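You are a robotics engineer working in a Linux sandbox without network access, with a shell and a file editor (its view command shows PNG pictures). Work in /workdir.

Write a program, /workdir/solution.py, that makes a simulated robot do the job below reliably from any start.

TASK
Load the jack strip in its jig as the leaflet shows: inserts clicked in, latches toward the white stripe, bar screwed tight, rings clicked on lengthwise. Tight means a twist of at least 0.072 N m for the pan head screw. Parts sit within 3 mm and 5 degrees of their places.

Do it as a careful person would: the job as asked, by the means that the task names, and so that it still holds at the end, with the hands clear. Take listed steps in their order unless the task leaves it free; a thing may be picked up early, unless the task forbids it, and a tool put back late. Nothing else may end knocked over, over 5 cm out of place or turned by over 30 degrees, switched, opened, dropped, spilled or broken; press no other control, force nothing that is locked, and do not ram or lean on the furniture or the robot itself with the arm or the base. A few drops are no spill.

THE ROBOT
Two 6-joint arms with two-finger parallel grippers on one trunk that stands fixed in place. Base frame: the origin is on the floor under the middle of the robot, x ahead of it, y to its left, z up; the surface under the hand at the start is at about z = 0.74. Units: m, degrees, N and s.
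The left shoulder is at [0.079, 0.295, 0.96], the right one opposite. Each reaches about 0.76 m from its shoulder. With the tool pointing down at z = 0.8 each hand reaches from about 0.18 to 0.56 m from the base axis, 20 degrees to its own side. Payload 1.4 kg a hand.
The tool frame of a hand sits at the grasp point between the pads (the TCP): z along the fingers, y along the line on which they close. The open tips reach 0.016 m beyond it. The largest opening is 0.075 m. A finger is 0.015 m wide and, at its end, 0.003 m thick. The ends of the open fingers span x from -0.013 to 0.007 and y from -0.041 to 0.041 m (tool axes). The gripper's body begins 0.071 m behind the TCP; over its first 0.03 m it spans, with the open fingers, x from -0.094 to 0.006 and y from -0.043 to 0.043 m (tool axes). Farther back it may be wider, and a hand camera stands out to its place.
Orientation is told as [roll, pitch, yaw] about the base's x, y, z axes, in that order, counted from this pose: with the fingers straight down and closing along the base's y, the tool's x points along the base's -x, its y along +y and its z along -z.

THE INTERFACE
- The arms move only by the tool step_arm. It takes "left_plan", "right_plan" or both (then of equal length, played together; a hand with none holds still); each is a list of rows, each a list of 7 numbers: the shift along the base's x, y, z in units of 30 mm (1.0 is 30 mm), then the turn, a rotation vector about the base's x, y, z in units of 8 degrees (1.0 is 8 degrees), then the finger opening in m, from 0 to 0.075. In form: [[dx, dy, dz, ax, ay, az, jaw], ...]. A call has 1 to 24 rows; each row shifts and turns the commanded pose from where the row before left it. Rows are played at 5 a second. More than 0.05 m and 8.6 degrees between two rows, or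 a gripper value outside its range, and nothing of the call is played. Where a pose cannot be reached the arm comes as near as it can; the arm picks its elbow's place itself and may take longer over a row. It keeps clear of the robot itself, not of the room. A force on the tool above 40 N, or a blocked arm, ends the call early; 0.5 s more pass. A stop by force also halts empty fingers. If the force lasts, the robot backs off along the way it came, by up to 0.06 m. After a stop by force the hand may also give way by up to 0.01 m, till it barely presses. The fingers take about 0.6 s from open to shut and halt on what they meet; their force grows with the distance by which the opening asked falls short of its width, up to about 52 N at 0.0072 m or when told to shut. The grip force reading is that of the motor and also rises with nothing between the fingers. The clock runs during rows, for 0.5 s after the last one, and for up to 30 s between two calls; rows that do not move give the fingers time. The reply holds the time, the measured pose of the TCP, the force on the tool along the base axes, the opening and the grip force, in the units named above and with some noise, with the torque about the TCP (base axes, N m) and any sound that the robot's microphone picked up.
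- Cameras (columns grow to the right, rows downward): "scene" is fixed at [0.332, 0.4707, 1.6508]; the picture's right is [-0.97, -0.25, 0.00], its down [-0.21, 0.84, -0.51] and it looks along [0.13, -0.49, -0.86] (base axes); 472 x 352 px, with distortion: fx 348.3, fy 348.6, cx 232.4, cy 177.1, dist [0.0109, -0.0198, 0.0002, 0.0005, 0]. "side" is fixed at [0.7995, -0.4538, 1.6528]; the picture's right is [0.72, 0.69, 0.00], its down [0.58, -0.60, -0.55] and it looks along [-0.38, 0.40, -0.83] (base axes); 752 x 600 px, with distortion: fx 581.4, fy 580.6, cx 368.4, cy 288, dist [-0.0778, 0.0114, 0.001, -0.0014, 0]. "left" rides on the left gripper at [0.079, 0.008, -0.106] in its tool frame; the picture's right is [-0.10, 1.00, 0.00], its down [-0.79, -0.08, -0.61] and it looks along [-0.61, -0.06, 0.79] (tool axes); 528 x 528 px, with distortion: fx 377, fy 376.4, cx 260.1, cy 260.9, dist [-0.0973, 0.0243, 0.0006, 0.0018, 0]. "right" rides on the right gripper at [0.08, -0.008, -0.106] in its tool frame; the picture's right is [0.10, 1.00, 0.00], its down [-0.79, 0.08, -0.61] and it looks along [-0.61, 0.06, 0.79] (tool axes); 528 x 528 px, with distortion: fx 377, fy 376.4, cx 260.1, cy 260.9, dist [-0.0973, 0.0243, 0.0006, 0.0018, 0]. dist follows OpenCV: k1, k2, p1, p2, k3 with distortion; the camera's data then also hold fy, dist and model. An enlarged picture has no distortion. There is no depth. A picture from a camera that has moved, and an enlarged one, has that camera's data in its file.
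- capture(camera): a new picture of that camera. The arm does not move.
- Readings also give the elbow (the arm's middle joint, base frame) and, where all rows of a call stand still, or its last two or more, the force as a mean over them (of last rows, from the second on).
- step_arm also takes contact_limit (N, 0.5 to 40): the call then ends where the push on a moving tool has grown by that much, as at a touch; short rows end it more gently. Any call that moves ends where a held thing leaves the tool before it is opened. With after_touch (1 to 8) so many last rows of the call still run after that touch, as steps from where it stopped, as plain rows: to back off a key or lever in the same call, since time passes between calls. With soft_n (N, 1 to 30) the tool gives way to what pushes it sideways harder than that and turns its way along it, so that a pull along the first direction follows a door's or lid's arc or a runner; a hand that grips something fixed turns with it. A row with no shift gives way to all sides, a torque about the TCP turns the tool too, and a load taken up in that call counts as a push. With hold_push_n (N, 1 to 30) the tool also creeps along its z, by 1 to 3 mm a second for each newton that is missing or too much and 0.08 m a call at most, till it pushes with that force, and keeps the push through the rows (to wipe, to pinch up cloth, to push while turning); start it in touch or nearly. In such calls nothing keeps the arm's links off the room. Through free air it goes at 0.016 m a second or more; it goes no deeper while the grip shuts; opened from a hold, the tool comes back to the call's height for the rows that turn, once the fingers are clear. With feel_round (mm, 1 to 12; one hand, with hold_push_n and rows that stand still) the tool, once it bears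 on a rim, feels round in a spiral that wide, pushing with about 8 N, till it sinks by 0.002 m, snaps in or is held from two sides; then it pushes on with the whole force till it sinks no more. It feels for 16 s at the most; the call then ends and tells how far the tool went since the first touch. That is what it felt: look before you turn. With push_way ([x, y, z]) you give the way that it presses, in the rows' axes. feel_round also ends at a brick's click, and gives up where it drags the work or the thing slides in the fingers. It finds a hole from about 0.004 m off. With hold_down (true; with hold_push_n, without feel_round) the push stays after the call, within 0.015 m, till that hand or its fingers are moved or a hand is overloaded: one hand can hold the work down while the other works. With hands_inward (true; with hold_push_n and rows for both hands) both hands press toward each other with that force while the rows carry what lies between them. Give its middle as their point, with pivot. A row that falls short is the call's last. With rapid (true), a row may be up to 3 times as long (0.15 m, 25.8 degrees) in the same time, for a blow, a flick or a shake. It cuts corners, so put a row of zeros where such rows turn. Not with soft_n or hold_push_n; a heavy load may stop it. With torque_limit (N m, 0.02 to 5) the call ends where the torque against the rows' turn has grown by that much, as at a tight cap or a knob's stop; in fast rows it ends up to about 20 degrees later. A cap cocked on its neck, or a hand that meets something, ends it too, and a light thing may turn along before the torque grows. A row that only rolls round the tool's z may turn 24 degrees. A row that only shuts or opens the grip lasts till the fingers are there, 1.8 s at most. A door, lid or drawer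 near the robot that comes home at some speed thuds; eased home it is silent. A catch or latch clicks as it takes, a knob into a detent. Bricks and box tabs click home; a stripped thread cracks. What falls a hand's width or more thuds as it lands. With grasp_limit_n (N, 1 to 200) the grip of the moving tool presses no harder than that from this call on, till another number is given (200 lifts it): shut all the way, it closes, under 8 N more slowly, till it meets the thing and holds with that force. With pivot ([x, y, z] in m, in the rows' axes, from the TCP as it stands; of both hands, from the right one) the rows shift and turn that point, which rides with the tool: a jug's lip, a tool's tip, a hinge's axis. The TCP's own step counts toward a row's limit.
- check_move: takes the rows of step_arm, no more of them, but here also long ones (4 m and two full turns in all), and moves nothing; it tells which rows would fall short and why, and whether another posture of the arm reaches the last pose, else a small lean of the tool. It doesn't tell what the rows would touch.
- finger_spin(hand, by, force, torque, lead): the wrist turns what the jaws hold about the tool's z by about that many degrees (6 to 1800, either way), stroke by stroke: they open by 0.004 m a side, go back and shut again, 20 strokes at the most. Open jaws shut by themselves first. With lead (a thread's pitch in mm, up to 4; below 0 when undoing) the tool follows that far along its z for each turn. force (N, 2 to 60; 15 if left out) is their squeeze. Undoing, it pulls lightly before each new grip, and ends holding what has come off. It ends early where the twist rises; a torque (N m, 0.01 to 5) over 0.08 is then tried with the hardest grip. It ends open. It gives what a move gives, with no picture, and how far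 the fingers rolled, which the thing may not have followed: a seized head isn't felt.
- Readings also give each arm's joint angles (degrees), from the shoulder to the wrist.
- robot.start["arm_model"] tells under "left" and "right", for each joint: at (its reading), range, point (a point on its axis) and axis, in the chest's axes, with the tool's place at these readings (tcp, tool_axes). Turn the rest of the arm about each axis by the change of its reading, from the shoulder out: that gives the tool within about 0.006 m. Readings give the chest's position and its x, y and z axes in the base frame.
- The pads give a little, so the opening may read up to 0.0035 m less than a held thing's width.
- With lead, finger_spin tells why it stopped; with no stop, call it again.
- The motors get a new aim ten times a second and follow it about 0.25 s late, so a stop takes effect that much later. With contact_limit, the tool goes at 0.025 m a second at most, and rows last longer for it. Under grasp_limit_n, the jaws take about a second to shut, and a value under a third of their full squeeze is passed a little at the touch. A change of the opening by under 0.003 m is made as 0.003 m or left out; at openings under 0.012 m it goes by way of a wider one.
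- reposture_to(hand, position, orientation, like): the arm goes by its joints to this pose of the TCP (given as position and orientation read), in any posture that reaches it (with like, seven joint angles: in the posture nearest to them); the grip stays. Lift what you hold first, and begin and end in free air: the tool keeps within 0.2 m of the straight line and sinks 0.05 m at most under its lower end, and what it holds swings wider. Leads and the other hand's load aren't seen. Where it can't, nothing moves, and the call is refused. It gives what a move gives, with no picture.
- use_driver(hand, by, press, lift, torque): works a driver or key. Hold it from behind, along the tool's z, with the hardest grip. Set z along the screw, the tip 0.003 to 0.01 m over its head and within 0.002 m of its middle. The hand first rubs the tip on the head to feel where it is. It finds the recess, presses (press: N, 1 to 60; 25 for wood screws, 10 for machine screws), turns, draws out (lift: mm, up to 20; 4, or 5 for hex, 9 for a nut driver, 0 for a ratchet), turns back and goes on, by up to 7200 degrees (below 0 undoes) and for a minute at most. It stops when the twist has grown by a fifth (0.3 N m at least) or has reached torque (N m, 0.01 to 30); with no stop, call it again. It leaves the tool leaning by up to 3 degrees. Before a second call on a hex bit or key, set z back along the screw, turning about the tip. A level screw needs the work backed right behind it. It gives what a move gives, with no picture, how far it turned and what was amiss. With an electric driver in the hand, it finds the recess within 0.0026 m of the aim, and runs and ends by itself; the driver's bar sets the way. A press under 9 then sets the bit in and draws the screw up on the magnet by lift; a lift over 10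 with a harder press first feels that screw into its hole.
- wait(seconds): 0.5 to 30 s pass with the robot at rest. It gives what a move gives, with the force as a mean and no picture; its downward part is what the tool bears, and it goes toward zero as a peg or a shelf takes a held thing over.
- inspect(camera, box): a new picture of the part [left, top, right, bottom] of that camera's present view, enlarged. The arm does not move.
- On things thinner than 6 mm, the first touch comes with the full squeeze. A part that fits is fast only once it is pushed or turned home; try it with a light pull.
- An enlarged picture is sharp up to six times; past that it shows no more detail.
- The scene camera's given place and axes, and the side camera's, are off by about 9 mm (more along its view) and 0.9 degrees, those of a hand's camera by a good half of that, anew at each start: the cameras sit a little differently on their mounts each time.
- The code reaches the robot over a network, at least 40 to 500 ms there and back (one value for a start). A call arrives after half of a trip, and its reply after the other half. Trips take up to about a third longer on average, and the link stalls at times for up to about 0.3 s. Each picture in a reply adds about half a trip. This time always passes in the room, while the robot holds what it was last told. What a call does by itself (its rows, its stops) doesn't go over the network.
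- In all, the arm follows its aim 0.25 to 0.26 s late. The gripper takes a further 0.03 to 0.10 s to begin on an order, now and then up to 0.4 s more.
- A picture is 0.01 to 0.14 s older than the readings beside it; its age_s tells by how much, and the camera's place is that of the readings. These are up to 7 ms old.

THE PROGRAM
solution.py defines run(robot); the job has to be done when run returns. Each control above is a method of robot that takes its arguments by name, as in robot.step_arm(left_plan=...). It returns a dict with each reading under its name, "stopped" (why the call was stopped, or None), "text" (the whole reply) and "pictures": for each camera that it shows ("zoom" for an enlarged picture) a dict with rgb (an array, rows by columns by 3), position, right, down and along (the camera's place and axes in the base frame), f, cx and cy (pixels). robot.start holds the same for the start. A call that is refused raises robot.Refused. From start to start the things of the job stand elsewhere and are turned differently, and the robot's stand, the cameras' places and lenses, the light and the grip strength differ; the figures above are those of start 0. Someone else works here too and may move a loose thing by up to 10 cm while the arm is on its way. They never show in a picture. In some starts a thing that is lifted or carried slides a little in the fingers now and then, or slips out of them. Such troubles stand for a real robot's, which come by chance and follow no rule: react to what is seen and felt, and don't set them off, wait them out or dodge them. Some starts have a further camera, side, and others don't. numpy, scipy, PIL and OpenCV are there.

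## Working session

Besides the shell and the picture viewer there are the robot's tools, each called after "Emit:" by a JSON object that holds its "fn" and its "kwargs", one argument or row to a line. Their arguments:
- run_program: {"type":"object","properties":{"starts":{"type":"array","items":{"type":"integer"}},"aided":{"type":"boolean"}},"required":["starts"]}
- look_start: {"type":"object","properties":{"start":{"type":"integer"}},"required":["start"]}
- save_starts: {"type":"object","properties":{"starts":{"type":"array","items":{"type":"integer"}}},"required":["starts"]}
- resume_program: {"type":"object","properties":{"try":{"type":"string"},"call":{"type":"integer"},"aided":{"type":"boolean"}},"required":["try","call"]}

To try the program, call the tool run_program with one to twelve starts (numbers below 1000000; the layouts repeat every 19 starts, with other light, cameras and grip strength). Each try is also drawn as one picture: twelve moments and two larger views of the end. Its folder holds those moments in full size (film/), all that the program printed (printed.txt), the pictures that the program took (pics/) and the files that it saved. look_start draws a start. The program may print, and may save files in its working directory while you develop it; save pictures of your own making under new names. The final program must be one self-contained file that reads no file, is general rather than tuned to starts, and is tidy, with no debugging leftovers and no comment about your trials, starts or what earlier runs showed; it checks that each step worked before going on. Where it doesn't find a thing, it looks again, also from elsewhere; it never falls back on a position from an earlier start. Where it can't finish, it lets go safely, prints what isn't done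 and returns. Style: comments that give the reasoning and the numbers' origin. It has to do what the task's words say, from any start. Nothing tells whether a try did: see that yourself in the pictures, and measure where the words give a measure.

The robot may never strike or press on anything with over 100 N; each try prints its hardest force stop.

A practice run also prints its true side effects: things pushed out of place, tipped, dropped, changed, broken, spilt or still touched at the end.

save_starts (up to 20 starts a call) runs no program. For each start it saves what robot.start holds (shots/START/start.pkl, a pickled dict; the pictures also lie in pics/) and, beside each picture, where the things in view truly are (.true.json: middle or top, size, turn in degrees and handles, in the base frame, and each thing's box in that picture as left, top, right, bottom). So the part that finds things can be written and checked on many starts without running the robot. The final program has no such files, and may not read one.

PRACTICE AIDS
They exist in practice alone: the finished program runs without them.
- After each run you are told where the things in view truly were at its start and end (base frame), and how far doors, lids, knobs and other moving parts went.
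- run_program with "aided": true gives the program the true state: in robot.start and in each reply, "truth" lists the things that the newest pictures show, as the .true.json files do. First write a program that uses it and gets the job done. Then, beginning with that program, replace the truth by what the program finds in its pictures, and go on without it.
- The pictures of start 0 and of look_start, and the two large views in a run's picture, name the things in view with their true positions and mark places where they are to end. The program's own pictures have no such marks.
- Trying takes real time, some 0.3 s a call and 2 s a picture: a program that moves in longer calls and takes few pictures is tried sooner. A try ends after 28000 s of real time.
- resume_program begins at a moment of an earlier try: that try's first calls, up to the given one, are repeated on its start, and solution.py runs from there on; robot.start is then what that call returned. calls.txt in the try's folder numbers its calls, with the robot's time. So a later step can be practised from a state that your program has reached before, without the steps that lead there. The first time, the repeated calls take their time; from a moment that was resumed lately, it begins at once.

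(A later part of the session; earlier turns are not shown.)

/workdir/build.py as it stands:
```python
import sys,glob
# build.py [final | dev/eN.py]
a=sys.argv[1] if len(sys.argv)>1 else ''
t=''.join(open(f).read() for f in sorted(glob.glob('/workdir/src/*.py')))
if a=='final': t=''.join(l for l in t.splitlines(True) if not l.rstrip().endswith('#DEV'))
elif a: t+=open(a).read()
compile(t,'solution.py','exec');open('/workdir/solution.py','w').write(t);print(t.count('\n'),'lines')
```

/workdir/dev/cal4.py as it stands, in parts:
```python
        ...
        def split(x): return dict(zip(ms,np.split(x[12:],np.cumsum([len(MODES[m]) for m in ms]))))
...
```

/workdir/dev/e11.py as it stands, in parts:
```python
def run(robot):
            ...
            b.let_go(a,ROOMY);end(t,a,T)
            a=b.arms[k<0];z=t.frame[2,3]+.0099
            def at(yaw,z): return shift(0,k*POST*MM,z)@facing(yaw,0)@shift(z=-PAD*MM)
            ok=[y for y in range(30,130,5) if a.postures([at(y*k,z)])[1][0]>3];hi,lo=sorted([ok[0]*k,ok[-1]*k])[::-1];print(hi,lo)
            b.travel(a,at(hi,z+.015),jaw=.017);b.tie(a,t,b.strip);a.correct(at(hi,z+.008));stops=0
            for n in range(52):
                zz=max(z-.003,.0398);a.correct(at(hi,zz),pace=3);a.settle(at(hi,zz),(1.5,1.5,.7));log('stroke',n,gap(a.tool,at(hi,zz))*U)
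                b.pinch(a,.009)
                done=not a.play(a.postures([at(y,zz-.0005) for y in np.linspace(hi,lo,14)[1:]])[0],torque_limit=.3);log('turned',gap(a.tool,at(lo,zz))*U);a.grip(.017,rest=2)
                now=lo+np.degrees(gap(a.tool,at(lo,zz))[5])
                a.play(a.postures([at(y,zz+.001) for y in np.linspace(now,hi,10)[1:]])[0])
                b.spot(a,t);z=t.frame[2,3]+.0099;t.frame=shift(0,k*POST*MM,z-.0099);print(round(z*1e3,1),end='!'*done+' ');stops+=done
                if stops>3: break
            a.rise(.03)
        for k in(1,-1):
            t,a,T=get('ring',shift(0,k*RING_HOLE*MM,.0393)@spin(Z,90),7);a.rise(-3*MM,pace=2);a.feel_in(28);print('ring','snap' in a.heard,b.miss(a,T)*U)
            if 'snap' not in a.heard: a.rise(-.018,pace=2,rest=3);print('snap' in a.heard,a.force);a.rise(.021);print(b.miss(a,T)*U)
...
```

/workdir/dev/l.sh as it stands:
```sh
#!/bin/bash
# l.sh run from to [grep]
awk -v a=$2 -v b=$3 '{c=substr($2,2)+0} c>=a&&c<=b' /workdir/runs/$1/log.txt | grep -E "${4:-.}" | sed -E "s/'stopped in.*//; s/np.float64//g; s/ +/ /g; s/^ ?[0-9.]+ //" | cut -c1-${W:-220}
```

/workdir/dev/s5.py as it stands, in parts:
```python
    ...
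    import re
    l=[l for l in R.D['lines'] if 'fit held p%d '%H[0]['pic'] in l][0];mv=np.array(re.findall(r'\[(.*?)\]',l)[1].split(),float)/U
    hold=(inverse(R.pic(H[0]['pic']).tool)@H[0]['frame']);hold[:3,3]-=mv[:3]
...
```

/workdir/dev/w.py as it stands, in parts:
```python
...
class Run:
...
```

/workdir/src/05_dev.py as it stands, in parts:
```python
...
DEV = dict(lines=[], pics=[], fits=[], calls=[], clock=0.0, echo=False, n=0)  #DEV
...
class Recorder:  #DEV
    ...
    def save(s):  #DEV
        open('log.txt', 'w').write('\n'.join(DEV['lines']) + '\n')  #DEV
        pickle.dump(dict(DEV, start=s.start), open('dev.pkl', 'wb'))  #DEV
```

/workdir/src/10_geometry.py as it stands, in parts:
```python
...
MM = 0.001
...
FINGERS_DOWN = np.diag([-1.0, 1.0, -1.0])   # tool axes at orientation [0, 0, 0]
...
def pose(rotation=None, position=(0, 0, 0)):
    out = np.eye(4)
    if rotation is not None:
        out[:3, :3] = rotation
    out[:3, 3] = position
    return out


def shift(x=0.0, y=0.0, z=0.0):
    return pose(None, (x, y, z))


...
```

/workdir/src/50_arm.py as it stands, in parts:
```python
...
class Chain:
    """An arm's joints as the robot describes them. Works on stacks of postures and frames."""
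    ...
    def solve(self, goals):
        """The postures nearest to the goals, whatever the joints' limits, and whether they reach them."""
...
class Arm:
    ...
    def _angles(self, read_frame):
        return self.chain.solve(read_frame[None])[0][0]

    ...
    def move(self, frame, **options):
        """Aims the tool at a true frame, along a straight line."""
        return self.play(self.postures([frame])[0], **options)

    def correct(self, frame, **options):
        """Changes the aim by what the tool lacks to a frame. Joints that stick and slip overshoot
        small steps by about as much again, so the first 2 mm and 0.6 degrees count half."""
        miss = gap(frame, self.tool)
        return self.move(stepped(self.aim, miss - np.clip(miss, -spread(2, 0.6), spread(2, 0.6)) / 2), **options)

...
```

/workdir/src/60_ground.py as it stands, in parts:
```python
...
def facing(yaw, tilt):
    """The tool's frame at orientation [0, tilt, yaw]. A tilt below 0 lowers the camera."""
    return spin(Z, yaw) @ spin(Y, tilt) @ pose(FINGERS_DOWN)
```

```bash
cd /workdir/dev
cat > st.py <<'E'
from w import *
import re
R=Run(sys.argv[1]);lo,hi=int(sys.argv[2]),int(sys.argv[3]);yaw=None;last=None;c0=0;out=''
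for l in R.D['lines']:
    c=int(l.split()[1][1:])
    m=re.search(r'TRUE pan head screw \[(.*?)\] (\S+) (\S+)',l)
    if m and abs(float(m[1].split(',')[0])-.505)<.01: yaw=float(m[2]);z=m[1].split(',')[2];tl=m[3]
    if not lo<=c<=hi: continue
    if ' stroke ' in l: out='c%d n%d '%(c,c-c0)+str(np.array(re.search(r'\[(.*?)\]',l)[1].split(),float)[:3].round(1));c0=c;last=yaw
    if 'torque_limit' in l: out+=' '+re.search(r'F \[.*jaw \S+ \S+',l)[0]+' STOP'*('stopped' in l)
    if ' turned ' in l: print(re.sub(' +',' ',out+' end'+str(np.array(re.search(r'\[(.*?)\]',l)[1].split(),float).round(1))),'turn',(last-yaw+90)%360-90)
E
python3 st.py 015_start25 380 720; echo; python3 st.py 015_start27 520 1110 | awk 'NR%2'
```

```text
c524 n524 [ 0.8 -1. 0.3] F [-7.3 -3. 2.2] T [-0.04, -0.12, 0.0] jaw 7.80 46.60 end[ 0.6 -1.8 -0.7 -0.5 -0.3 0.2] turn 64.0
c541 n10 [ 1. -1. -0.] F [ 5.8 -0.6 7. ] T [-0.14, 0.18, 0.04] jaw 7.80 46.10 end[ 0.7 -2. -0.6 -0.7 -0.4 0.2] turn 65.0
c567 n13 [ 3.6 0.8 -0.2] F [ 5.3 -1.8 6.7] T [0.02, 0.01, 0.08] jaw 7.80 44.70 end[ 1.8 -3.6 -0.7 -1.3 -0.5 0.2] turn 70.0
c593 n13 [ 3.8 0.8 -0.4] F [ 2.8 -2.4 8.4] T [-0.19, 0.03, 0.1] jaw 7.80 45.50 end[ 2. -5.5 -0.8 -1.4 -0.5 0.7] turn 55.0
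c619 n13 [ 3.6 0.7 -0.4] F [ 4.1 -2.3 11.2] T [-0.23, 0.21, 0.06] jaw 7.70 45.50 end[ 1.9 -4.2 -0.8 -1.1 -0.9 0.4] turn 68.0
c645 n13 [ 3.9 0.8 -0.3] F [ 3.9 -3.1 10.4] T [-0.19, 0.13, 0.12] jaw 7.70 45.30 end[ 1.5 -5.4 -1.2 -1.6 -0.8 0.2] turn 60.0
c671 n13 [ 4.1 0.5 -0.7] F [ 4.2 -2.5 13.1] T [-0.2, 0.4, 0.12] jaw 7.80 45.60 end[ 1.6 -5.4 -1.1 -1.3 -0.8 0.2] turn 71.0
c697 n13 [ 3.9 0.6 -0.9] F [ 0.5 -4.5 8. ] T [-0.21, 0.13, 0.14] jaw 7.70 46.10 end[ 1. -5.7 -0.4 -0.6 -1.1 0.6] turn 68.0
c715 n7 [ 0.1 -1.2 -0.1] F [ 5.7 -1.7 7.9] T [-0.13, 0.01, 0.07] jaw 7.80 46.30 end[ 1.2 -1.4 -1. 0.5 -0.8 0.2] turn 64.0
c735 n13 [ 1.6 -0.8 0.3] F [ 5.2 -1.9 11. ] T [-0.14, 0.19, 0.02] jaw 7.80 45.70 end[ 1.1 -2.5 -0.5 0.5 -1.1 -0.1] turn 66.0
c756 n13 [ 4.3 0.8 -0.6] F [ 0. -5. 12.8] T [-0.35, 0.11, 0.1] jaw 7.80 45.80 end[ 1.9 -4.2 -1.1 -0.3 -1.2 0.3] turn 71.0
c782 n13 [ 4.3 1.5 -0.8] F [ 3.9 -3.6 13.3] T [-0.37, 0.26, 0.14] jaw 7.80 45.00 end[ 1.6 -6.2 -0.8 -0.8 -1.5 0.4] turn 52.0
c808 n13 [ 4.4 1.6 -1.4] F [ 1.4 -7. 13.5] T [-0.11, 0.04, 0.07] jaw 7.30 44.50 end[ 1.6 -7.1 -1.1 -1.2 -0.9 0.1] turn 46.0
c834 n13 [ 4.4 0.9 -1.6] F [ 3.6 -3.9 17.9] T [-0.35, 0.27, 0.1] jaw 7.60 45.40 end[ 1.1 -6.6 -1.2 -1. -1.2 0.2] turn -28.0
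c860 n13 [-8.9 -1.3 0. ] F [-8.8 -3.5 -2. ] T [0.13, 0.0, 0.14] jaw 7.70 45.10 STOP end[-3. 0.7 0.4 0.5 0.2 56.1] turn 15.0
c881 n13 [-0.8 -1.3 -0.1] F [6.5 1.8 3.7] T [-0.12, 0.13, 0.04] jaw 7.70 46.10 end[ 2.5 -0. -0.6 0.1 -0.4 -0.9] turn 66.0
c903 n13 [-3.4 -1.3 0.2] F [7. 0.9 3.1] T [-0.12, 0.11, 0.04] jaw 7.70 46.20 end[ 2.6 1.4 -0.5 0.5 -0.4 -0.7] turn 73.0
c925 n13 [ 3.8 -0.2 -0.2] F [ 5.8 -0.7 6.5] T [-0.02, 0.21, 0.04] jaw 7.80 44.90 end[ 2. -4.4 -0.7 -0.9 -0.2 -0.8] turn -80.0
c949 n13 [ 3.6 0.5 -0.5] F [ 6.5 -1.2 7.9] T [-0.02, 0.17, 0.04] jaw 7.80 44.80 end[ 1.5 -4.8 -1. -1.2 0.2 -0.8] turn 58.0
c975 n13 [ 4. 0.3 -0.5] F [ 5.2 -1.3 5. ] T [-0.19, -0.02, 0.05] jaw 7.70 46.30 end[ 1.9 -3.7 -0.3 -0.5 -1. 0.4] turn 62.0
c1001 n13 [-0.3 -1.2 0.2] F [ 6.2 -0.7 3.3] T [-0.01, -0.07, 0.06] jaw 7.80 46.20 end[ 1.1 -0. -1. 0.5 -0.7 0.3] turn 64.0
c1019 n7 [ 0.2 -1.7 -0.3] F [ 5.4 -0.7 8.6] T [-0.18, 0.09, 0.04] jaw 7.80 43.60 end[ 1. -1.3 -1.2 0.5 -1. 0.2] turn 65.0
c1040 n11 [ 0.9 -1.1 -0.3] F [ 6.2 -2.5 7.8] T [-0.15, 0.16, 0.02] jaw 7.80 46.40 end[ 1.6 -1.4 -1.1 0.6 -0.7 0.1] turn 65.0
c1061 n12 [ 0.7 -1.3 -0.7] F [ 4.3 -1.7 10.7] T [-0.17, 0.04, 0.02] jaw 7.70 45.90 end[ 1.7 -1.2 -1.2 0.6 -1. 0.4] turn 65.0
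c1084 n10 [ 0.6 -1.7 -0.3] F [ 4.3 -2.5 13.7] T [-0.19, 0.06, 0.04] jaw 7.30 46.40 end[ 0.8 -2.1 -1.4 0.3 -0.7 0.1] turn 64.0Traceback (most recent call last):
  File "/workdir/dev/st.py", line 11, in <module>
    if ' turned ' in l: print(re.sub(' +',' ',out+' end'+str(np.array(re.search(r'\[(.*?)\]',l)[1].split(),float).round(1))),'turn',(last-yaw+90)%360-90)
                                                                                                                                     ~~~~^~~~
TypeError: unsupported operand type(s) for -: 'NoneType' and 'float'
```

```bash
cd /workdir/dev && W=170 ./l.sh 015_start27 144 149 mv; echo;  W=170 ./l.sh 015_start27 684 699 'mv|tie'; echo; W=170 ./l.sh 015_start25 436 440 mv;  W=170 ./l.sh 015_start25 735 741 'mv|travel'
```

```text
c145 mv l 3 [ -4.3 113.5 56.1] lag [ 0.7 1.4 1.7 -0.2 0.1 -0.2] F [0.7 0.7 4.5] T [0.07, 0.0, -0.05] jaw 8.00 43.80 
c148 mv l 3 [ -3.2 115.8 58.7] lag [ 1.4 2.8 3.9 -0.1 -0.1 -0.2] F [-5.7 2.8 -0.6] T [0.01, -0.02, 0.0] jaw 21.00 0.00 stopped in row 1 (left hand): the force on the tool
c149 mv l 1 [ -3.9 115.5 58.9] lag [-0.3 0.5 -0.8 0.1 0. 0. ] F [-3.2 2.1 -1.2] T [-0.08, -0.02, -0.01] jaw 20.90 0.10 ['stops so far: 1, the hardest at 40 N']

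c684 mv r 1 [ 4. -111.4 55. ] lag [41.1 0.6 -1.4 0.2 -9.9 -1.4] F [10.8 -3.4 13.3] T [-0.13, 0.1, 0.0] jaw 16.90 0.20 ['stops so far: 1, the hardest at 40 N']
c685 mv r 4 [ 0.7 -113.2 54.3] lag [37.8 -1.2 -2.4 -0.4 -8.8 -1. ] F [ 0.5 -6.7 10.9] T [-0.01, -0.14, -0.06] jaw 7.80 45.20 ['stops so far: 1, the hardest at 40 N']
c686 mv r 14 [ 1.4 -117.2 54.3] lag [ 1.4 -5.3 -1. -1.4 -0.7 0.4] F [ 3.1 -3.4 13.9] T [-0.31, 0.1, 0.13] jaw 7.80 45.30 {'torque_limit': 0.3} ['stops so far: 1, the hard
c687 mv r 3 [ 4.3 -116.9 54.5] lag [ 4.3 -5. -0.7 -1.5 -1.4 -0.2] F [ 2.1 -4.2 13.1] T [-0.2, 0.29, 0.06] jaw 16.70 0.10 ['stops so far: 1, the hardest at 40 N']
c688 mv r 9 [ 8. -112.6 55.5] lag [ 8. -0.7 -0.8 0.3 -2. -1.1] F [-6.5 -3.5 6.2] T [-0.09, 0.1, -0.07] jaw 16.90 1.40 ['stops so far: 1, the hardest at 40 N']
c689 fit tie p283 strip [ 0.1 0.1 -0.3 -0. 0. -0. ] 0.47 [ 0.06 0.07 -0.29]
c691 mv r 3 [ 7. -112.3 55.4] lag [13.6 -0.6 -0.9 0. -3.3 -1.3] F [ 8.4 -1. 11.2] T [-0.02, 0.18, -0.09] jaw 16.90 1.70 ['stops so far: 1, the hardest at 40 N']
c692 mv r 1 [ 6.6 -112. 55.6] lag [19.3 -0.5 -0.6 -0. -4.6 -1.4] F [ 9.7 -0.9 10.6] T [-0.05, 0.18, -0.1] jaw 16.90 0.80 ['stops so far: 1, the hardest at 40 N']
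c693 mv r 1 [ 6.1 -111.8 55.4] lag [24.5 -0.4 -0.6 -0.1 -5.8 -1.6] F [10.2 -1.5 11.6] T [-0.09, 0.19, -0.12] jaw 16.90 1.00 ['stops so far: 1, the hardest at 40 N']
c694 mv r 1 [ 5.8 -111.6 55.3] lag [29.3 -0.1 -0.7 -0.1 -6.9 -1.7] F [ 7.2 -2.9 11.6] T [-0.08, 0.11, -0.07] jaw 16.90 1.10 ['stops so far: 1, the hardest at 40 N']
c695 mv r 1 [ 5.4 -111.2 55.1] lag [33.8 0.5 -0.8 -0.1 -8. -1.8] F [11.1 -3.8 13.1] T [-0.03, 0.14, -0.11] jaw 16.90 1.00 ['stops so far: 1, the hardest at 40 N']
c696 mv r 1 [ 4.7 -111.3 54.8] lag [37.6 0.8 -1.2 -0. -9. -1.8] F [ 1.6 -5.9 11.5] T [-0.15, -0.06, -0.15] jaw 16.90 1.00 ['stops so far: 1, the hardest at 40 N']
c697 mv r 1 [ 3.9 -111.4 54.9] lag [40.6 1. -1.4 0.1 -9.9 -1.7] F [ 8.9 -2.4 13.8] T [-0.25, 0.01, -0.09] jaw 16.90 0.80 ['stops so far: 1, the hardest at 40 N']
c698 mv r 4 [ 5. -115.4 56.8] lag [ 41.7 -3. 0.6 -0.6 -10.3 -1.8] F [10.4 1.9 4.4] T [-0.06, 0.15, 0.05] jaw 7.80 46.00 stopped in row 1 (right hand): the force on the to
c699 mv r 13 [ 1. -117.7 55.4] lag [ 0.9 -5.8 0.2 -0.7 -1.1 0.5] F [ 0.5 -4.5 8. ] T [-0.21, 0.13, 0.14] jaw 7.70 46.10 {'torque_limit': 0.3} ['stops so far: 2, the harde

c437 mv l 1 [ -1.2 112. 55.8] lag [-3.4 0.4 -1.5 -0. 1.7 -1.3] F [-7. 5.1 7.9] T [-0.03, 0.09, -0.1] jaw 16.50 0.10 ['stops so far: 1, the hardest at 40 N']
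c438 mv l 4 [ 0.5 111.8 55.3] lag [-1.7 0.2 -1.9 -0. 0.8 -0.8] F [3.8 1.9 9.7] T [0.01, 0.14, -0.05] jaw 8.10 27.80 ['stops so far: 1, the hardest at 40 N']
c439 mv l 13 [ 0.1 111.2 55.6] lag [ 0.1 -0.8 0.2 -0.3 0.4 0.3] F [-6.9 4. 10.3] T [0.09, 0.05, 0.06] jaw 7.80 27.60 {'torque_limit': 0.3} ['stops so far: 1, the hardest 
c440 mv l 3 [ -1. 112.6 58.3] lag [-0.9 0.6 2.9 -0.3 0.7 -0.5] F [ 8.7 -2.4 4.7] T [0.02, -0.03, 0.0] jaw 17.00 0.10 stopped in row 1 (left hand): the force on the tool p
c735 mv l 3 [ -3.8 -102.1 75.7] lag [ 2.8 -2.3 -14.3 -0.3 -0.9 -0.2] F [ 9.3 -7.4 -1.1] T [-0.02, -0.03, -0.02] jaw 21.10 0.10 ['stops so far: 2, the hardest at 40 N']
c736 mv l 0 [ -3.6 -101.9 75.4] lag [ 0.2 0.2 -0.3 0. 0. 0. ] F [ 4.9 -2.7 0.8] T [0.0, 0.03, 0.0] jaw 21.10 0.10 reset ['stops so far: 2, the hardest at 40 N']
c738 travel left height 77.95
c739 mv l 31 [-166.7 435. 167.8] lag [106. -23.3 -5.2 -0.5 -7.1 -21.2] F [3.5 2.8 1.9] T [-0.06, -0.03, -0.03] jaw 21.10 0.10 ['stops so far: 2, the hardest at 40 N']
c740 mv l 31 [-270.5 455.9 174.6] lag [ 0.7 -0.6 1.1 -0.1 -0.2 -0.3] F [2.3 1.6 1.5] T [-0.01, -0.02, -0.04] jaw 21.10 0.00 ['stops so far: 2, the hardest at 40 N']
c740 travel right height 104.20
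c741 mv r 69 [-372.6 -334.2 174.7] lag [-370.2 -214.6 126.5 15.6 27. -0.3] F [-0.1 1.2 -2.3] T [-0.01, 0.01, -0.01] jaw 17.50 0.00 stopped in row 21 (right hand): the arm
```

```bash
cd /workdir/dev && sed -i 's/last=None/last=0/' st.py && python3 st.py 015_start25 380 720; python3 - <<'E'
from w import *
R=Run('015_start25');st=R.D['start'];ch=Chain(st,'right');print(np.degrees(ch.limits))
r=R.D['calls'][739][2];print(r['right_position'],r['right_orientation'],r['right_joint angles'])
P=np.array(R.D['calls'][740][1]['right_plan']);print(np.cumsum(P[:,:6]*[30,30,30,8,8,8],0)[::3])
T=pose(Rotation.from_euler('xyz',r['right_orientation'],degrees=True).as_matrix()@FINGERS_DOWN,r['right_position']);print(np.degrees(ch.solve(T[None])[0]))
for z in (.85,.87,.89,.92): print(np.degrees(ch.solve((shift(.505,-.112,z)@facing(-30,0))[None])[0]))
E
```

```text
 F [-7.9 3.8 5.9] T [0.14, -0.03, 0.04] jaw 7.80 46.10 end[-0. -0.9 0.2 -0. -0.2 0.1] turn 164.0
c391 n391 [-1.5 0.4 0.1] F [ 6.2 -1.6 10.2] T [0.27, 0.09, 0.01] jaw 7.80 44.90 end[ 0.5 -0.8 0.7 0. -0.2 0.1] turn 60.0
c404 n13 [-1.7 0.3 -0.1] F [-8.2 3. 7.8] T [0.22, -0.12, 0.11] jaw 7.80 45.40 end[ 0.4 -0.4 0.3 -0.2 0. 0.4] turn 62.0
c417 n13 [-1.5 0.4 -0.2] F [ 8.1 -1.1 12. ] T [0.23, 0.17, 0.06] jaw 7.80 45.60 end[ 0.2 -0.6 0.3 -0.6 0.1 0.1] turn 59.0
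c430 n13 [-1.5 0.1 -0. ] F [-8.1 3.5 7.8] T [0.13, -0.01, 0.02] jaw 7.80 45.20 end[-0.5 -0.7 0.1 -0.3 0.2 0. ] turn 57.0
c437 n7 [-1.2 -0. 0. ] F [-6.9 4. 10.3] T [0.09, 0.05, 0.06] jaw 7.80 27.60 end[ 0. -0.8 -0.2 -0.3 0.4 0.3] turn 55.0
c444 n7 [-1.5 -0.1 0.2] F [ 8.1 -1.9 7. ] T [0.17, 0.08, 0.1] jaw 7.80 45.90 end[ 0.4 -0.8 0.8 0. -0.5 0.8] turn 67.0
c453 n9 [0.7 0.2 0.4] F [ 4. -1.5 6.5] T [0.11, 0.07, 0.06] jaw 7.80 45.90 end[-0.1 -2.1 0.6 -0.5 -0.2 0.7] turn 62.0
c463 n10 [ 0.7 0.9 -0. ] F [-8.2 3.6 3.5] T [0.1, -0.02, 0.07] jaw 7.80 45.90 end[ 1.2 -1.5 0.6 -0.2 -0.2 0.4] turn 63.0
c474 n11 [ 1. -1. -0.] F [ 7.8 -1.5 7.6] T [0.0, 0.1, 0.05] jaw 7.60 24.10 end[ 0.6 -0.2 1. -0.1 -0.1 0. ] turn 65.0
c483 n9 [-1.3 0.9 0.2] F [-8.8 4.8 5.8] T [-0.08, -0.02, 0.0] jaw 7.80 27.70 end[ 1.5 0.4 0.6 -0.1 -0.3 0.2] turn 65.0
c493 n10 [ 1.3 -1.1 0.5] F [-7.1 5.3 6.2] T [-0.03, 0.09, 0.07] jaw 7.60 24.70 end[ 0.1 -1.5 0.9 -0.2 -0.1 0.3] turn 65.0
c503 n10 [-1.5 0.1 0.1] F [-8.2 3.3 6.7] T [0.02, -0.01, 0.09] jaw 7.80 25.90 end[ 1.5 -0.1 -0.1 -0. -0.3 0.4] turn 39.0
c516 n13 [-1.6 -0.1 -0.7] F [-9.1 3.9 7.2] T [0.03, -0.03, 0.12] jaw 7.30 46.60 end[-1.2 -1.6 0. -0.6 0.3 0.4] turn 13.0
c528 n12 [-1.4 0.2 -0. ] F [-8.6 5.1 6.7] T [0.02, -0.09, 0.14] jaw 7.30 42.60 end[-1.1 -1.3 0.5 -0.4 0.5 0.2] turn 2.0
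c540 n12 [-1.3 0.4 -0.2] F [ 7.3 -3. 10.4] T [0.12, 0.05, 0.0] jaw 7.60 26.20 end[-1.4 -1.4 0.6 -0.5 0.3 0.1] turn 1.0
c553 n13 [-1.3 0. -0.1] F [-6.8 3.5 8.3] T [0.08, 0.02, 0.09] jaw 7.30 46.20 end[-1.7 -1.9 -0. -0.4 0.6 0.2] turn 1.0
c564 n11 [-1.2 0.7 -0. ] F [-7. 4.7 8.9] T [0.0, 0.03, 0.1] jaw 7.60 26.40 end[-1.5 -1.3 0.3 -0.5 0.5 0.2] turn 1.0
c574 n10 [-1.5 0.6 -0.3] F [-6.3 5.4 10.5] T [0.07, -0.06, 0.12] jaw 7.30 45.70 end[-0.9 -1.7 0.3 -0.2 0.6 -0. ] turn 1.0
c584 n10 [-1.5 0.5 -0.1] F [ 3.5 0. 12.4] T [0.09, 0.0, 0.09] jaw 7.60 25.70 end[-1.4 -1.5 0.4 -0.6 0.5 -0.1] turn 0.0
c591 n7 [-1.1 0.4 -0.5] F [-6.9 3.3 11.8] T [0.06, 0.02, 0.1] jaw 7.60 24.80 end[-1.9 -1. -0.1 -0.5 0.5 -0. ] turn 0.0
c604 n13 [-1.8 0.5 -0.2] F [-7.4 4.9 11. ] T [0.03, -0.01, 0.13] jaw 7.60 47.60 end[-1.1 -1.4 0.5 -0.5 0.7 0.2] turn 8.0
c617 n13 [-1.5 0.7 -0.2] F [ 1.5 1.8 15.1] T [0.04, 0.07, 0.09] jaw 7.80 26.00 end[-1.1 -1.2 0.4 -0.5 0.8 -0. ] turn 1.0
c630 n13 [-1.5 0.4 -0.4] F [-6.5 3.8 11.6] T [0.08, 0.0, 0.09] jaw 7.60 47.90 end[-1.6 -1.6 0.6 -0.4 0.7 0.3] turn 2.0
c637 n7 [-1.3 0.5 -0. ] F [-6.7 4.3 13.6] T [0.0, -0.06, 0.06] jaw 7.80 28.20 end[-1.8 -1.5 0.4 -0.2 0.9 -0. ] turn 0.0
c650 n13 [-2. -0.1 -0.1] F [-6.5 4.1 12.9] T [0.01, 0.02, 0.2] jaw 7.60 48.60 end[-1.6 -1.8 0.6 -0.4 0.6 0.6] turn 2.0
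c662 n12 [-1.5 -0.1 0. ] F [ 0.4 2.1 16.2] T [0.08, 0.05, 0.12] jaw 7.80 26.00 end[-1.6 -2. 0.6 -0.7 0.6 0.5] turn 0.0
c674 n12 [-1.3 0.6 -0.2] F [-6.3 3.9 12.7] T [0.04, 0.0, 0.14] jaw 7.60 48.80 end[-1.2 -1.5 0.5 -0.5 1.2 0.6] turn 2.0
c681 n7 [-1.2 0.2 -0. ] F [-5.5 3.4 15.4] T [0.08, 0.09, 0.15] jaw 7.60 48.30 end[-1.3 -1.6 0.6 -0.7 0.7 0.5] turn 2.0
[[-148.  -88.   20.  -88.    2. -118.]
 [ 173.  118.  175.   88.  178.  118.]]
[0.2138, -0.4423, 0.9493] [0.6, 2.3, -31.9] [-41.0, -1.5, 0.0, 113.5, 70.3, 89.8, -9.1]
[[ -0.     0.    -0.    -0.    -0.    -0.  ]
 [ -6.49   8.36   0.72   1.59   1.9   -0.  ]
 [-25.95  31.98   5.48   6.13   7.71   0.01]
 [-54.98  64.46  19.24  12.42  16.99   0.13]
 [-59.1   78.48  14.25  12.92  20.05   0.42]
 [-65.96  94.79   8.87  13.14  23.94   0.87]
 [-76.15 112.06   3.68  12.83  28.54   1.53]
 [-89.89 128.8   -0.79  11.81  33.68   2.46]]
[[-41.    -1.45 113.53  70.29  89.78  -9.11]]
[[18.98 65.09 34.38 80.54 90.   48.96]]
[[18.98 67.12 25.8  87.09 90.   48.96]]
[[ 18.92 158.87  20.   205.09  89.9   49.01]]
[[ 18.97  -5.53 147.02 350.21  89.98  48.94]]
```

```bash
cd /workdir/dev
n=$(grep -m1 "take ring" ../runs/015_start27/log.txt | awk '{print substr($2,2)}'); W=190 ./l.sh 015_start27 $n 1176 | sed -E "s/ T \[[^]]*\]//; s/\['stops.*//" | grep -v "fit tie"
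```

```text
c1104 TRUE pan head screw [0.505, -0.112, 0.804] 30.00 0
c1104 mv r 1 [ -1.6 -111.4 80.2] lag [-1.8 0.5 -6.5 -0.2 0. -0.3] F [-9.4 -3.7 -1.6] jaw 16.80 0.10 
c1104 take ring 4.14 right 12.00 [ 0. -35. 0.]
c1104 travel right height 41.74
c1105 mv r 17 [ 82.8 -245.2 31. ] lag [ -4.1 3.6 -11. 0. 1.3 -0.1] F [ 3.3 1.4 -1.4] jaw 23.80 0.10 
c1106 fit spot p395 ring [ 92.9 -250.1 -22. -1.3 4.7 -178.6] 0.63 [ 0.11 -1.73 -0.51 2.91 0.8 1.15]
c1107 mv r 2 [ 86.1 -250.4 19.4] lag [-1.6 2. -7. -0.4 0.7 -0.1] F [-7.4 -0.5 2.3] jaw 23.80 0.00 
c1108 mv r 1 [ 84.7 -251.5 15.1] lag [-3.8 2. -9.1 -0.6 0.8 -0.2] F [1.7 0.8 0.6] jaw 23.80 0.10 
c1109 mv r 1 [ 87.7 -251.6 17. ] lag [-2.8 2.2 -7.7 -0.7 0.7 -0.4] F [-5.1 -1.1 1. ] jaw 23.80 0.00 
c1110 mv r 1 [ 88.6 -252.2 16.5] lag [-1.9 1.9 -7.8 -0.7 0.7 -0.3] F [-6.1 0.2 1.5] jaw 23.80 0.00 
c1110 at grip [ 0.88 0.06 0.3 -0.09 0.08 -0.03]
c1111 TRUE orange cable ring [0.6, -0.246, 0.762] 1.00 2
c1111 mv r 4 [ 88.6 -252.1 16.5] lag [-2. 1.9 -7.8 -0.4 0.5 -0.1] F [3.5 0.5 2.1] jaw 11.10 58.50 
c1111 gripped [ 0.81 0.08 0.25 0.17 -0.1 0.14]
c1112 TRUE orange cable ring [0.596, -0.246, 0.775] 1.00 2
c1112 mv r 3 [ 85.2 -250.3 31.4] lag [ -2.5 2.1 -10. -0.3 0.8 0.3] F [ 7.8 0.3 -2.2] jaw 11.10 59.10 
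c1113 fit held p396 ring [ 93.4 -248.1 -9.9 -2.3 3.3 -178. ] 0.67 [-3.04 0.19 4.75 0.27 -0.27 -0.62] [15.04 0.19 39.04]
c1113 leaving [(3.3016725725486253)]
c1113 travel right height 100.66
c1114 TRUE orange cable ring [0.508, 0.047, 0.837] 89.00 1
c1114 mv r 23 [-1.5 40.1 91.5] lag [-2.1 1.7 -5.3 -0.9 -0.5 -0.5] F [-1.1 -0.5 1.5] jaw 11.10 58.90 
c1115 TRUE orange cable ring [0.507, 0.047, 0.837] 89.00 1
c1115 fit held p398 ring [ 2.5 48.8 51. 0.4 -0.4 -90.6] 0.71 [-0.68 0.22 1.09 -0.45 -1.04 0.03] [14.37 0.41 40.13]
c1115 line_up miss [-2.53 -0.16 5.28 -0.06 0.51 0.6 ]
c1116 TRUE orange cable ring [0.505, 0.047, 0.836] 89.00 0
c1116 mv r 1 [-0.1 38. 92.8] lag [-2.9 1.4 -9. -0.9 -0.4 -0.6] F [-5.3 -3.7 -2.4] jaw 11.10 58.60 
c1117 TRUE orange cable ring [0.506, 0.047, 0.839] 90.00 1
c1117 fit held p400 ring [ 0.5 49. 52.9 0.3 0.2 -90.5] 0.76 [-0.21 0.04 0.3 0.04 -0.11 0.25] [14.16 0.45 40.43]
c1117 line_up miss [-0.54 -0.44 3.4 -0.28 0.08 0.49]
c1118 TRUE orange cable ring [0.506, 0.047, 0.843] 90.00 0
c1118 mv r 1 [ 0.4 38.2 97.6] lag [-2.4 2.2 -5.7 -0.8 -0.5 -0.4] F [-9.2 -4.9 -1.7] jaw 11.10 59.10 
c1119 fit held p402 ring [ 1. 49. 57. 0.2 0.1 -90.2] 0.76 [ 0.03 0. -0.03 -0.03 0.01 0.02] [14.19 0.45 40.4 ]
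c1119 line_up miss [-0.96 -0.38 -0.71 -0.2 0.04 0.2 ]
c1120 TRUE orange cable ring [0.505, 0.046, 0.837] 90.00 0
c1120 mv r 2 [-1.1 37.8 93. ] lag [-3.8 1.7 -5.3 -1. -0.1 -0.3] F [0.8 0.6 1.5] jaw 11.10 58.90 
c1121 fit held p404 ring [ -0.7 47.6 51.7 -0.4 0.2 -90.1] 0.74 [ 0.21 0.02 -0.27 -0.12 0.07 -0.03] [14.4 0.47 40.13]
c1121 line_up miss [ 0.66 0.96 -1.43 0.17 -0.38 0.07]
c1122 TRUE orange cable ring [0.503, 0.045, 0.832] 90.00 1
c1122 mv r 1 [-1.5 36.8 88.4] lag [-4.8 0.5 -9.2 -1.2 0.1 -0.1] F [10.7 7. 1.4] jaw 11.10 58.90 
c1123 fit held p406 ring [ -2. 46.3 46. -0.7 0. -89.8] 0.71 [ 0.13 -0.02 -0.23 -0.02 0.07 -0.05] [14.53 0.45 39.89]
c1123 line_up miss [ 1.96 2.27 4.28 0.4 -0.45 -0.24]
c1124 TRUE orange cable ring [0.505, 0.047, 0.834] 90.00 1
c1124 mv r 1 [-0.6 38.1 90.2] lag [-4.2 1. -9.6 -1.2 -0.3 -0. ] F [ 7.7 4.5 -0.4] jaw 11.10 58.60 
c1125 fit held p408 ring [ 0.1 48. 48.6 -0. 0. -89.9] 0.73 [-0.15 0.04 0.26 -0.02 -0.04 0.11] [14.38 0.49 40.15]
c1125 line_up miss [-0.13 0.56 1.68 0. -0.03 -0.15]
c1126 TRUE orange cable ring [0.506, 0.047, 0.833] 90.00 1
c1126 mv r 2 [ 0.6 37.4 88.2] lag [-3.4 0.5 -8.3 -1.1 -0.3 -0.1] F [6.3 3.3 0.9] jaw 11.10 58.80 
c1127 TRUE orange cable ring [0.507, 0.048, 0.832] 89.00 2
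c1127 mv r 11 [-0.7 39. 83.4] lag [ -4.9 2. -12.8 0.4 -0.5 -0.9] F [ 3.5 -0.5 12.5] jaw 11.10 59.30 {'hold_push_n': 28, 'push_way': [0, 0, -1], 'feel_round': 3} ['the ri
c1128 over [ 1.57 1.47 6.78 1.64 -0.59 -0.86]
c1129 mv r 12 [-0.7 38.1 81.4] lag [-0.9 -0.6 17.2 0.4 0.7 0.2] F [-3.2 -8.7 28.2] jaw 11.10 58.80 
c1130 TRUE orange cable ring [0.507, 0.048, 0.832] 89.00 1
c1130 mv r 1 [ 0.5 39.3 87.6] lag [ 0.2 0.8 2.5 -0.4 -0. 0.4] F [-8.5 -6.6 5.2] jaw 11.10 59.50 
c1131 over [ 1.63 1.57 6.68 1.23 -0.58 -0.48]
c1132 TRUE orange cable ring [0.505, 0.051, 0.826] 91.00 0
c1132 mv r 3 [-1.5 37.8 81.7] lag [-1.9 -0.3 -2.6 -0.7 0.3 0.8] F [1.2 0.1 1. ] jaw 23.90 0.00 
c1133 mv r 3 [ 1.7 38.7 88.1] lag [-0.7 0.1 -4.6 -0.9 0.2 1.1] F [-5.3 -4.6 -1. ] jaw 23.90 0.00 
c1134 mv r 3 [ 3.2 38.5 111.2] lag [ 0.9 -0.2 -4.5 -0.8 -0.2 0.9] F [-8.3 -4.7 -1. ] jaw 23.90 0.00 
c1135 mv r 0 [ 3.1 38.7 111.7] lag [-0.1 0.2 0.5 0. -0. 0.1] F [2.1 0.9 0.1] jaw 23.90 0.20 reset 
c1136 fit spot p414 ring [ 0.1 50.3 40.9 -0.6 -0.1 -88.7] 0.72 [ 0.06 1.74 1.57 -0.42 0.32 1.27]
c1136 take ring 0.87 right 12.00 [ -0. -15. -1.]
c1136 travel right height 43.12
c1137 mv r 21 [ 89.8 -296.8 43.2] lag [-0.7 1. 0.1 0.2 -0. 0.3] F [-4.2 -0.7 0. ] jaw 23.90 0.10 
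c1138 fit spot p416 ring [ 93.1 -296.7 -22.4 -1.2 -0.2 -179.4] 0.69 [ 0.09 1.19 -0.89 0.14 0.71 2.07]
c1139 mv r 2 [ 92. -297. 28.2] lag [ 0.9 -0.3 1.1 0. -0.5 -0.5] F [-11. 0. 0.1] jaw 23.90 0.10 
c1140 mv r 3 [ 89.2 -297.3 16.4] lag [-1.4 -0.7 -1. -0.1 0.2 -0.4] F [ 9.3 -0.2 -1.1] jaw 23.90 0.00 
c1141 mv r 1 [ 91.9 -296.7 18.8] lag [ 0.4 -0.5 1.1 -0.1 -0.1 -0.4] F [-11.9 0. 0.3] jaw 23.90 0.10 
c1142 mv r 1 [ 92.6 -296.8 19.5] lag [ 1.5 -0.7 2.6 -0.1 -0.4 -0.4] F [-8.1 -0.1 0.5] jaw 23.90 0.10 
c1143 mv r 1 [ 89.6 -296.7 15.4] lag [-0.7 -0.5 -0.3 -0.2 0.1 -0.5] F [10.2 -0.2 -1.8] jaw 23.90 0.10 
c1144 mv r 1 [ 91.5 -296.1 17.1] lag [ 0.5 -0. 0.5 -0. -0.1 -0.2] F [-7.3 0.5 -0.2] jaw 23.90 0.10 
c1145 mv r 1 [ 89.4 -296.7 15.3] lag [-1.4 -0.3 -1.4 -0. 0.2 -0.1] F [ 9.2 -0.6 0.4] jaw 23.90 0.20 
c1146 mv r 1 [ 89.9 -296.9 16. ] lag [-1.8 -0.5 -1.7 -0.1 0.2 -0.1] F [11.1 0.1 -0.7] jaw 23.90 0.10 
c1146 at grip [-1.2 -0.21 -1.28 0.01 0.12 0.17]
c1147 TRUE orange cable ring [0.6, -0.296, 0.765] 1.00 2
c1147 mv r 4 [ 90.6 -296.8 19.3] lag [-1. -0.5 1.6 -0.1 0.3 -0.1] F [-9.5 0.3 1.1] jaw 11.10 59.10 
c1147 gripped [-0.47 -0.17 2.05 0.01 0.22 0.17]
c1148 TRUE orange cable ring [0.601, -0.296, 0.786] 1.00 2
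c1148 mv r 5 [ 91.4 -296.7 41.6] lag [ 0.3 -0. -0.7 0. 0.1 0.3] F [-4. 0.1 -1.5] jaw 11.10 58.90 
c1149 fit held p417 ring [ 97.2 -294.9 1.1 0.5 3.4 -179.2] 0.73 [-3.98 1.74 0.17 -2.18 -0.98 0.62] [ 3.67 1.74 41.28]
c1149 leaving [(2.808072507853283)]
c1149 travel right height 101.94
c1150 TRUE orange cable ring [0.508, -0.052, 0.841] 90.00 0
c1150 mv r 24 [ 0.4 -55.8 95.7] lag [ 0.2 -0.9 -1.7 -0.3 0.1 -0.3] F [-4.1 -0.9 -2.4] jaw 11.10 58.80 
c1151 fit held p419 ring [ 2.5 -51.3 54.6 -0.3 0.2 -90.2] 0.68 [-0.18 0.18 0.39 -0.33 -0.03 -0.23] [ 3.5 1.92 41.68]
c1151 line_up miss [-2.5 2.73 1.7 0.02 -0.32 0.21]
c1152 TRUE orange cable ring [0.506, -0.051, 0.841] 90.00 0
c1152 mv r 1 [ -0.4 -56.7 96. ] lag [-0.6 -1.1 -2.2 -0.3 0.3 -0.2] F [8.8 4.6 1.4] jaw 11.10 59.10 
c1153 TRUE orange cable ring [0.505, -0.051, 0.841] 90.00 0
c1153 fit held p421 ring [ 0.3 -50.7 55.1 -0.5 0. -90.2] 0.74 [ 0.37 -0.15 -0.46 0.12 0.23 0.18] [ 3.87 1.77 41.21]
c1153 line_up miss [-0.33 2.14 1.18 0.29 -0.3 0.18]
c1154 TRUE orange cable ring [0.506, -0.05, 0.842] 90.00 0
c1154 mv r 1 [ 0.1 -56.1 97.4] lag [-0.2 -1. -0.8 -0.2 -0. -0.2] F [9.9 4. 0.5] jaw 11.10 58.70 
c1155 fit held p423 ring [ 0.7 -49.8 56.2 0.2 -0.2 -90. ] 0.75 [ 0.01 -0.04 -0.02 0.15 -0.04 -0.19] [ 3.88 1.73 41.19]
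c1155 line_up miss [-0.74 1.19 0.09 0.03 0.27 -0.03]
c1156 TRUE orange cable ring [0.505, -0.05, 0.835] 90.00 0
c1156 mv r 2 [ -0.6 -56. 90.9] lag [-0.9 -0.8 -2.1 -0.2 0.1 -0.1] F [8.8 4.7 0.1] jaw 11.10 59.80 
c1157 fit held p425 ring [ -0.1 -49.6 49.8 0.1 -0.2 -89.9] 0.75 [ 0.04 -0.01 -0.05 -0.07 0.03 -0.05] [ 3.92 1.72 41.14]
c1157 line_up miss [ 0.08 0.98 0.54 0.1 0.16 -0.15]
c1158 mv r 1 [ -0.7 -56. 90.5] lag [-1. -1.3 -2.2 -0.3 0. 0. ] F [7.9 4.9 0. ] jaw 11.10 59.00 
c1159 fit held p427 ring [ -0.1 -49.5 49.9 -0. -0.2 -89.9] 0.75 [ 0.01 0. -0.02 -0.03 0.01 0.03] [ 3.93 1.72 41.12]
c1159 line_up miss [ 0.1 0.94 0.43 0.11 0.09 -0.15]
c1160 TRUE orange cable ring [0.507, -0.047, 0.841] 90.00 1
c1160 mv r 1 [ 1.7 -54.7 94.5] lag [ 1.3 -0.4 1.8 0.1 -0.3 -0. ] F [-8.6 -4.9 -0.2] jaw 11.10 59.40 
c1161 fit held p429 ring [ 2.5 -46.3 55.2 0.8 0. -89.8] 0.73 [-0.24 0.1 0.32 -0.01 -0.13 0.01] [ 3.69 1.82 41.45]
c1161 line_up miss [-2.53 -2.34 -4.91 -0.51 0.48 -0.23]
c1162 TRUE orange cable ring [0.505, -0.048, 0.835] 90.00 0
c1162 mv r 1 [ -1. -54.2 90.7] lag [-0.2 -0.4 0.4 -0.1 -0.1 0.2] F [3.5 1.6 1. ] jaw 11.10 58.70 
c1163 TRUE orange cable ring [0.504, -0.049, 0.835] 90.00 0
c1163 fit held p431 ring [ -0.8 -48.6 49.3 -0.1 -0. -89.7] 0.74 [ 0.38 -0.13 -0.51 0.02 0.2 -0.1 ] [ 4.07 1.69 40.94]
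c1163 line_up miss [ 0.81 0.04 0.98 0.08 -0.05 -0.3 ]
c1164 mv r 1 [ -1.5 -54.9 89.8] lag [-0.8 -0.3 -0.4 -0.2 0. 0.3] F [3.3 1.9 1.1] jaw 11.10 58.50 
c1165 fit held p433 ring [ -0.8 -48.5 49.2 -0.1 0. -89.7] 0.74 [-0.1 -0.01 0.16 0.05 -0.04 -0.02] [ 3.97 1.68 41.1 ]
c1165 line_up miss [ 0.81 -0.09 1.14 0.04 -0.05 -0.32]
c1166 TRUE orange cable ring [0.506, -0.047, 0.838] 90.00 0
c1166 mv r 1 [ 0.7 -54.5 92. ] lag [ 0.9 0. 1.4 0. -0.2 0.2] F [-6.9 -3.2 0.1] jaw 11.10 59.10 
c1167 fit held p435 ring [ 1.3 -47.4 52.2 0.4 -0.2 -89.9] 0.75 [ 0.16 -0.02 -0.22 0.04 0.07 -0.06] [ 4.13 1.66 40.88]
c1167 line_up miss [-1.33 -1.21 -1.85 -0.12 0.33 -0.15]
c1168 TRUE orange cable ring [0.504, -0.048, 0.834] 90.00 0
c1168 mv r 1 [ -1.4 -54.6 89.3] lag [-0.6 0.1 -0.9 -0.2 -0. 0.3] F [1.6 0.7 0.7] jaw 11.10 59.40 
c1169 TRUE orange cable ring [0.505, -0.048, 0.834] 90.00 0
c1169 mv r 2 [ -0.5 -54.6 88.8] lag [ 0.4 0.1 1.6 -0.1 -0.1 0.3] F [1.7 0.6 1.3] jaw 11.10 58.60 
c1170 TRUE orange cable ring [0.505, -0.049, 0.825] 90.00 0
c1170 mv r 11 [ -0.2 -57. 78.6] lag [ 0.6 -2.4 -8.6 0. -0. -0.2] F [5.4 3.8 7.5] jaw 11.10 58.90 {'hold_push_n': 28, 'push_way': [0, 0, -1], 'feel_round': 3} stopped in 
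c1171 over [-0.06 -0.84 0.02 0.1 0.07 -0.26]
c1172 mv r 3 [ -2.4 -56.8 75.7] lag [-1.7 -0.8 -4. -0.1 0.3 -0. ] F [3.5 0.8 0. ] jaw 24.10 0.10 
c1173 mv r 2 [ 0.6 -55.6 84.2] lag [-0.1 -0.3 -2.7 0. -0.1 0. ] F [-7.7 -3.7 -0.4] jaw 24.10 0.00 
c1174 mv r 3 [ -0.1 -55.7 100.7] lag [-0.5 -0.5 -6. -0.1 -0. 0. ] F [-2.6 -0.7 -1.9] jaw 24.10 0.10 
c1175 mv r 0 [ 0.2 -55.4 101. ] lag [ 0.3 0.3 0.3 0. -0.1 -0. ] F [0.5 0.9 0.5] jaw 24.10 0.00 reset 
c1176 fit spot p439 ring [ -0. -49. 38.8 0.1 0.1 -90.2] 0.75 [-0. -0.39 -0.47 0.11 -0.03 -0.18]
```

```bash
cd /workdir && cat > dev/e12.py <<'E'
def run(robot):
    robot=Recorder(robot);out=[]
    try:
        for side in('right',):
            a=Arm(robot,side);P=a.stand@shift(.5,-.05,.87)@facing(60,-20)
            a.move(a.stand@shift(.4,-.2,.93)@facing(30,-10));a.move(P)
            def go(d,n,**k):
                for _ in range(n):
                    a.move(shift(*np.multiply(d,MM))@a.aim,**k);out.append(np.r_[DEV['clock'],np.degrees(a._angles(a.command)),np.degrees(a._angles(a.reading)),a.command[:3,3]*1e3,a.reading[:3,3]*1e3,a.force])
            go((0,0,0),10)
            for s in(-1,1): go((0,0,.5*s),14);go((0,0,0),5)
            for s in(-1,1): go((0,0,2*s),5);go((0,0,0),5)
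            for s in(-1,1): go((0,0,10*s),1,pace=1);go((0,0,0),6)
            for s in(-1,1): go((.5*s,0,0),10);go((0,0,0),3)
            for s in(-1,1,-1,1,-1,1): go((0,0,s),1);go((0,0,0),2)
        np.save('o.npy',out)
    finally: robot.save()
E
python3 build.py dev/e12.py
```

```text
1517 lines
```

Emit:
{"fn": "run_program", "kwargs": {
  "starts": [27,25]
}}

```text
start 27: the program ran to its end; ended at 126 s after 128 calls; force stops 0; side effects: none; picture: runs/016_start27/film.png
truly, at the start (base frame, m): cable support bar middle [0.528, 0.209, 0.746], turned -7.0 degrees; blue data jack middle [0.366, 0.177, 0.755], turned -77.0 degrees; yellow phone jack middle [0.597, -0.125, 0.755], turned -57.0 degrees; white coax coupler middle [0.533, 0.35, 0.757], turned -103.0 degrees; blue data jack middle [0.355, -0.296, 0.755], turned 16.0 degrees; green fiber coupler middle [0.441, -0.35, 0.756], turned -95.0 degrees; red alarm jack middle [0.548, 0.313, 0.755], turned 88.0 degrees; blue data jack middle [0.358, 0.279, 0.755], turned -91.0 degrees; white coax coupler middle [0.41, -0.109, 0.757], turned -56.0 degrees; yellow phone jack middle [0.509, -0.242, 0.755], turned 4.0 degrees; green fiber coupler middle [0.548, -0.247, 0.756], turned -76.0 degrees; pan head screw middle [0.6, 0.36, 0.757], turned -90.0 degrees; orange cable ring middle [0.6, -0.245, 0.762], turned 0.0 degrees; pan head screw middle [0.6, 0.31, 0.757], turned -90.0 degrees; orange cable ring middle [0.6, -0.295, 0.762], turned 0.0 degrees; cross screwdriver middle [0.675, -0.417, 0.755], turned 8.0 degrees
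truly, at the end (base frame, m): cable support bar middle [0.528, 0.209, 0.746], turned -7.0 degrees; blue data jack middle [0.366, 0.177, 0.755], turned -77.0 degrees; yellow phone jack middle [0.597, -0.125, 0.755], turned -57.0 degrees; white coax coupler middle [0.533, 0.35, 0.757], turned -103.0 degrees; blue data jack middle [0.355, -0.296, 0.755], turned 16.0 degrees; green fiber coupler middle [0.441, -0.35, 0.756], turned -95.0 degrees; red alarm jack middle [0.548, 0.313, 0.755], turned 88.0 degrees; blue data jack middle [0.358, 0.279, 0.755], turned -91.0 degrees; white coax coupler middle [0.41, -0.109, 0.757], turned -56.0 degrees; yellow phone jack middle [0.509, -0.242, 0.755], turned 4.0 degrees; green fiber coupler middle [0.548, -0.247, 0.756], turned -76.0 degrees; pan head screw middle [0.6, 0.36, 0.757], turned -90.0 degrees; orange cable ring middle [0.6, -0.245, 0.762], turned 0.0 degrees; pan head screw middle [0.6, 0.31, 0.757], turned -90.0 degrees; orange cable ring middle [0.6, -0.295, 0.762], turned 0.0 degrees; jack strip middle [0.505, 0.0, 0.784], turned -90.0 degrees

start 25: the program ran to its end; ended at 114 s after 128 calls; force stops 0; side effects: none; picture: runs/016_start25/film.png
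truly, at the start (base frame, m): cable support bar middle [0.559, 0.192, 0.746], turned -20.0 degrees; blue data jack middle [0.55, 0.316, 0.755], turned -82.0 degrees; yellow phone jack middle [0.584, -0.161, 0.755], turned -83.0 degrees; white coax coupler middle [0.399, 0.301, 0.757], turned -111.0 degrees; blue data jack middle [0.395, -0.273, 0.755], turned 11.0 degrees; green fiber coupler middle [0.425, -0.336, 0.756], turned -117.0 degrees; red alarm jack middle [0.45, 0.278, 0.755], turned 63.0 degrees; blue data jack middle [0.501, 0.316, 0.755], turned -121.0 degrees; white coax coupler middle [0.663, -0.201, 0.757], turned -53.0 degrees; yellow phone jack middle [0.482, -0.323, 0.755], turned -1.0 degrees; green fiber coupler middle [0.519, -0.217, 0.756], turned -127.0 degrees; pan head screw middle [0.6, 0.36, 0.757], turned -90.0 degrees; orange cable ring middle [0.6, -0.245, 0.762], turned 0.0 degrees; pan head screw middle [0.6, 0.31, 0.757], turned -90.0 degrees; orange cable ring middle [0.6, -0.295, 0.762], turned 0.0 degrees; cross screwdriver middle [0.489, -0.413, 0.755], turned -15.0 degrees
truly, at the end (base frame, m): cable support bar middle [0.559, 0.192, 0.746], turned -20.0 degrees; blue data jack middle [0.55, 0.316, 0.755], turned -82.0 degrees; yellow phone jack middle [0.584, -0.161, 0.755], turned -83.0 degrees; white coax coupler middle [0.399, 0.301, 0.757], turned -111.0 degrees; blue data jack middle [0.395, -0.273, 0.755], turned 11.0 degrees; green fiber coupler middle [0.425, -0.336, 0.756], turned -117.0 degrees; red alarm jack middle [0.45, 0.278, 0.755], turned 63.0 degrees; blue data jack middle [0.501, 0.316, 0.755], turned -121.0 degrees; white coax coupler middle [0.663, -0.201, 0.757], turned -53.0 degrees; yellow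 phone jack middle [0.482, -0.323, 0.755], turned -1.0 degrees; green fiber coupler middle [0.519, -0.217, 0.756], turned -127.0 degrees; pan head screw middle [0.6, 0.36, 0.757], turned -90.0 degrees; orange cable ring middle [0.6, -0.245, 0.762], turned 0.0 degrees; pan head screw middle [0.6, 0.31, 0.757], turned -90.0 degrees; orange cable ring middle [0.6, -0.295, 0.762], turned 0.0 degrees; jack strip middle [0.505, 0.0, 0.784], turned -90.0 degrees
```

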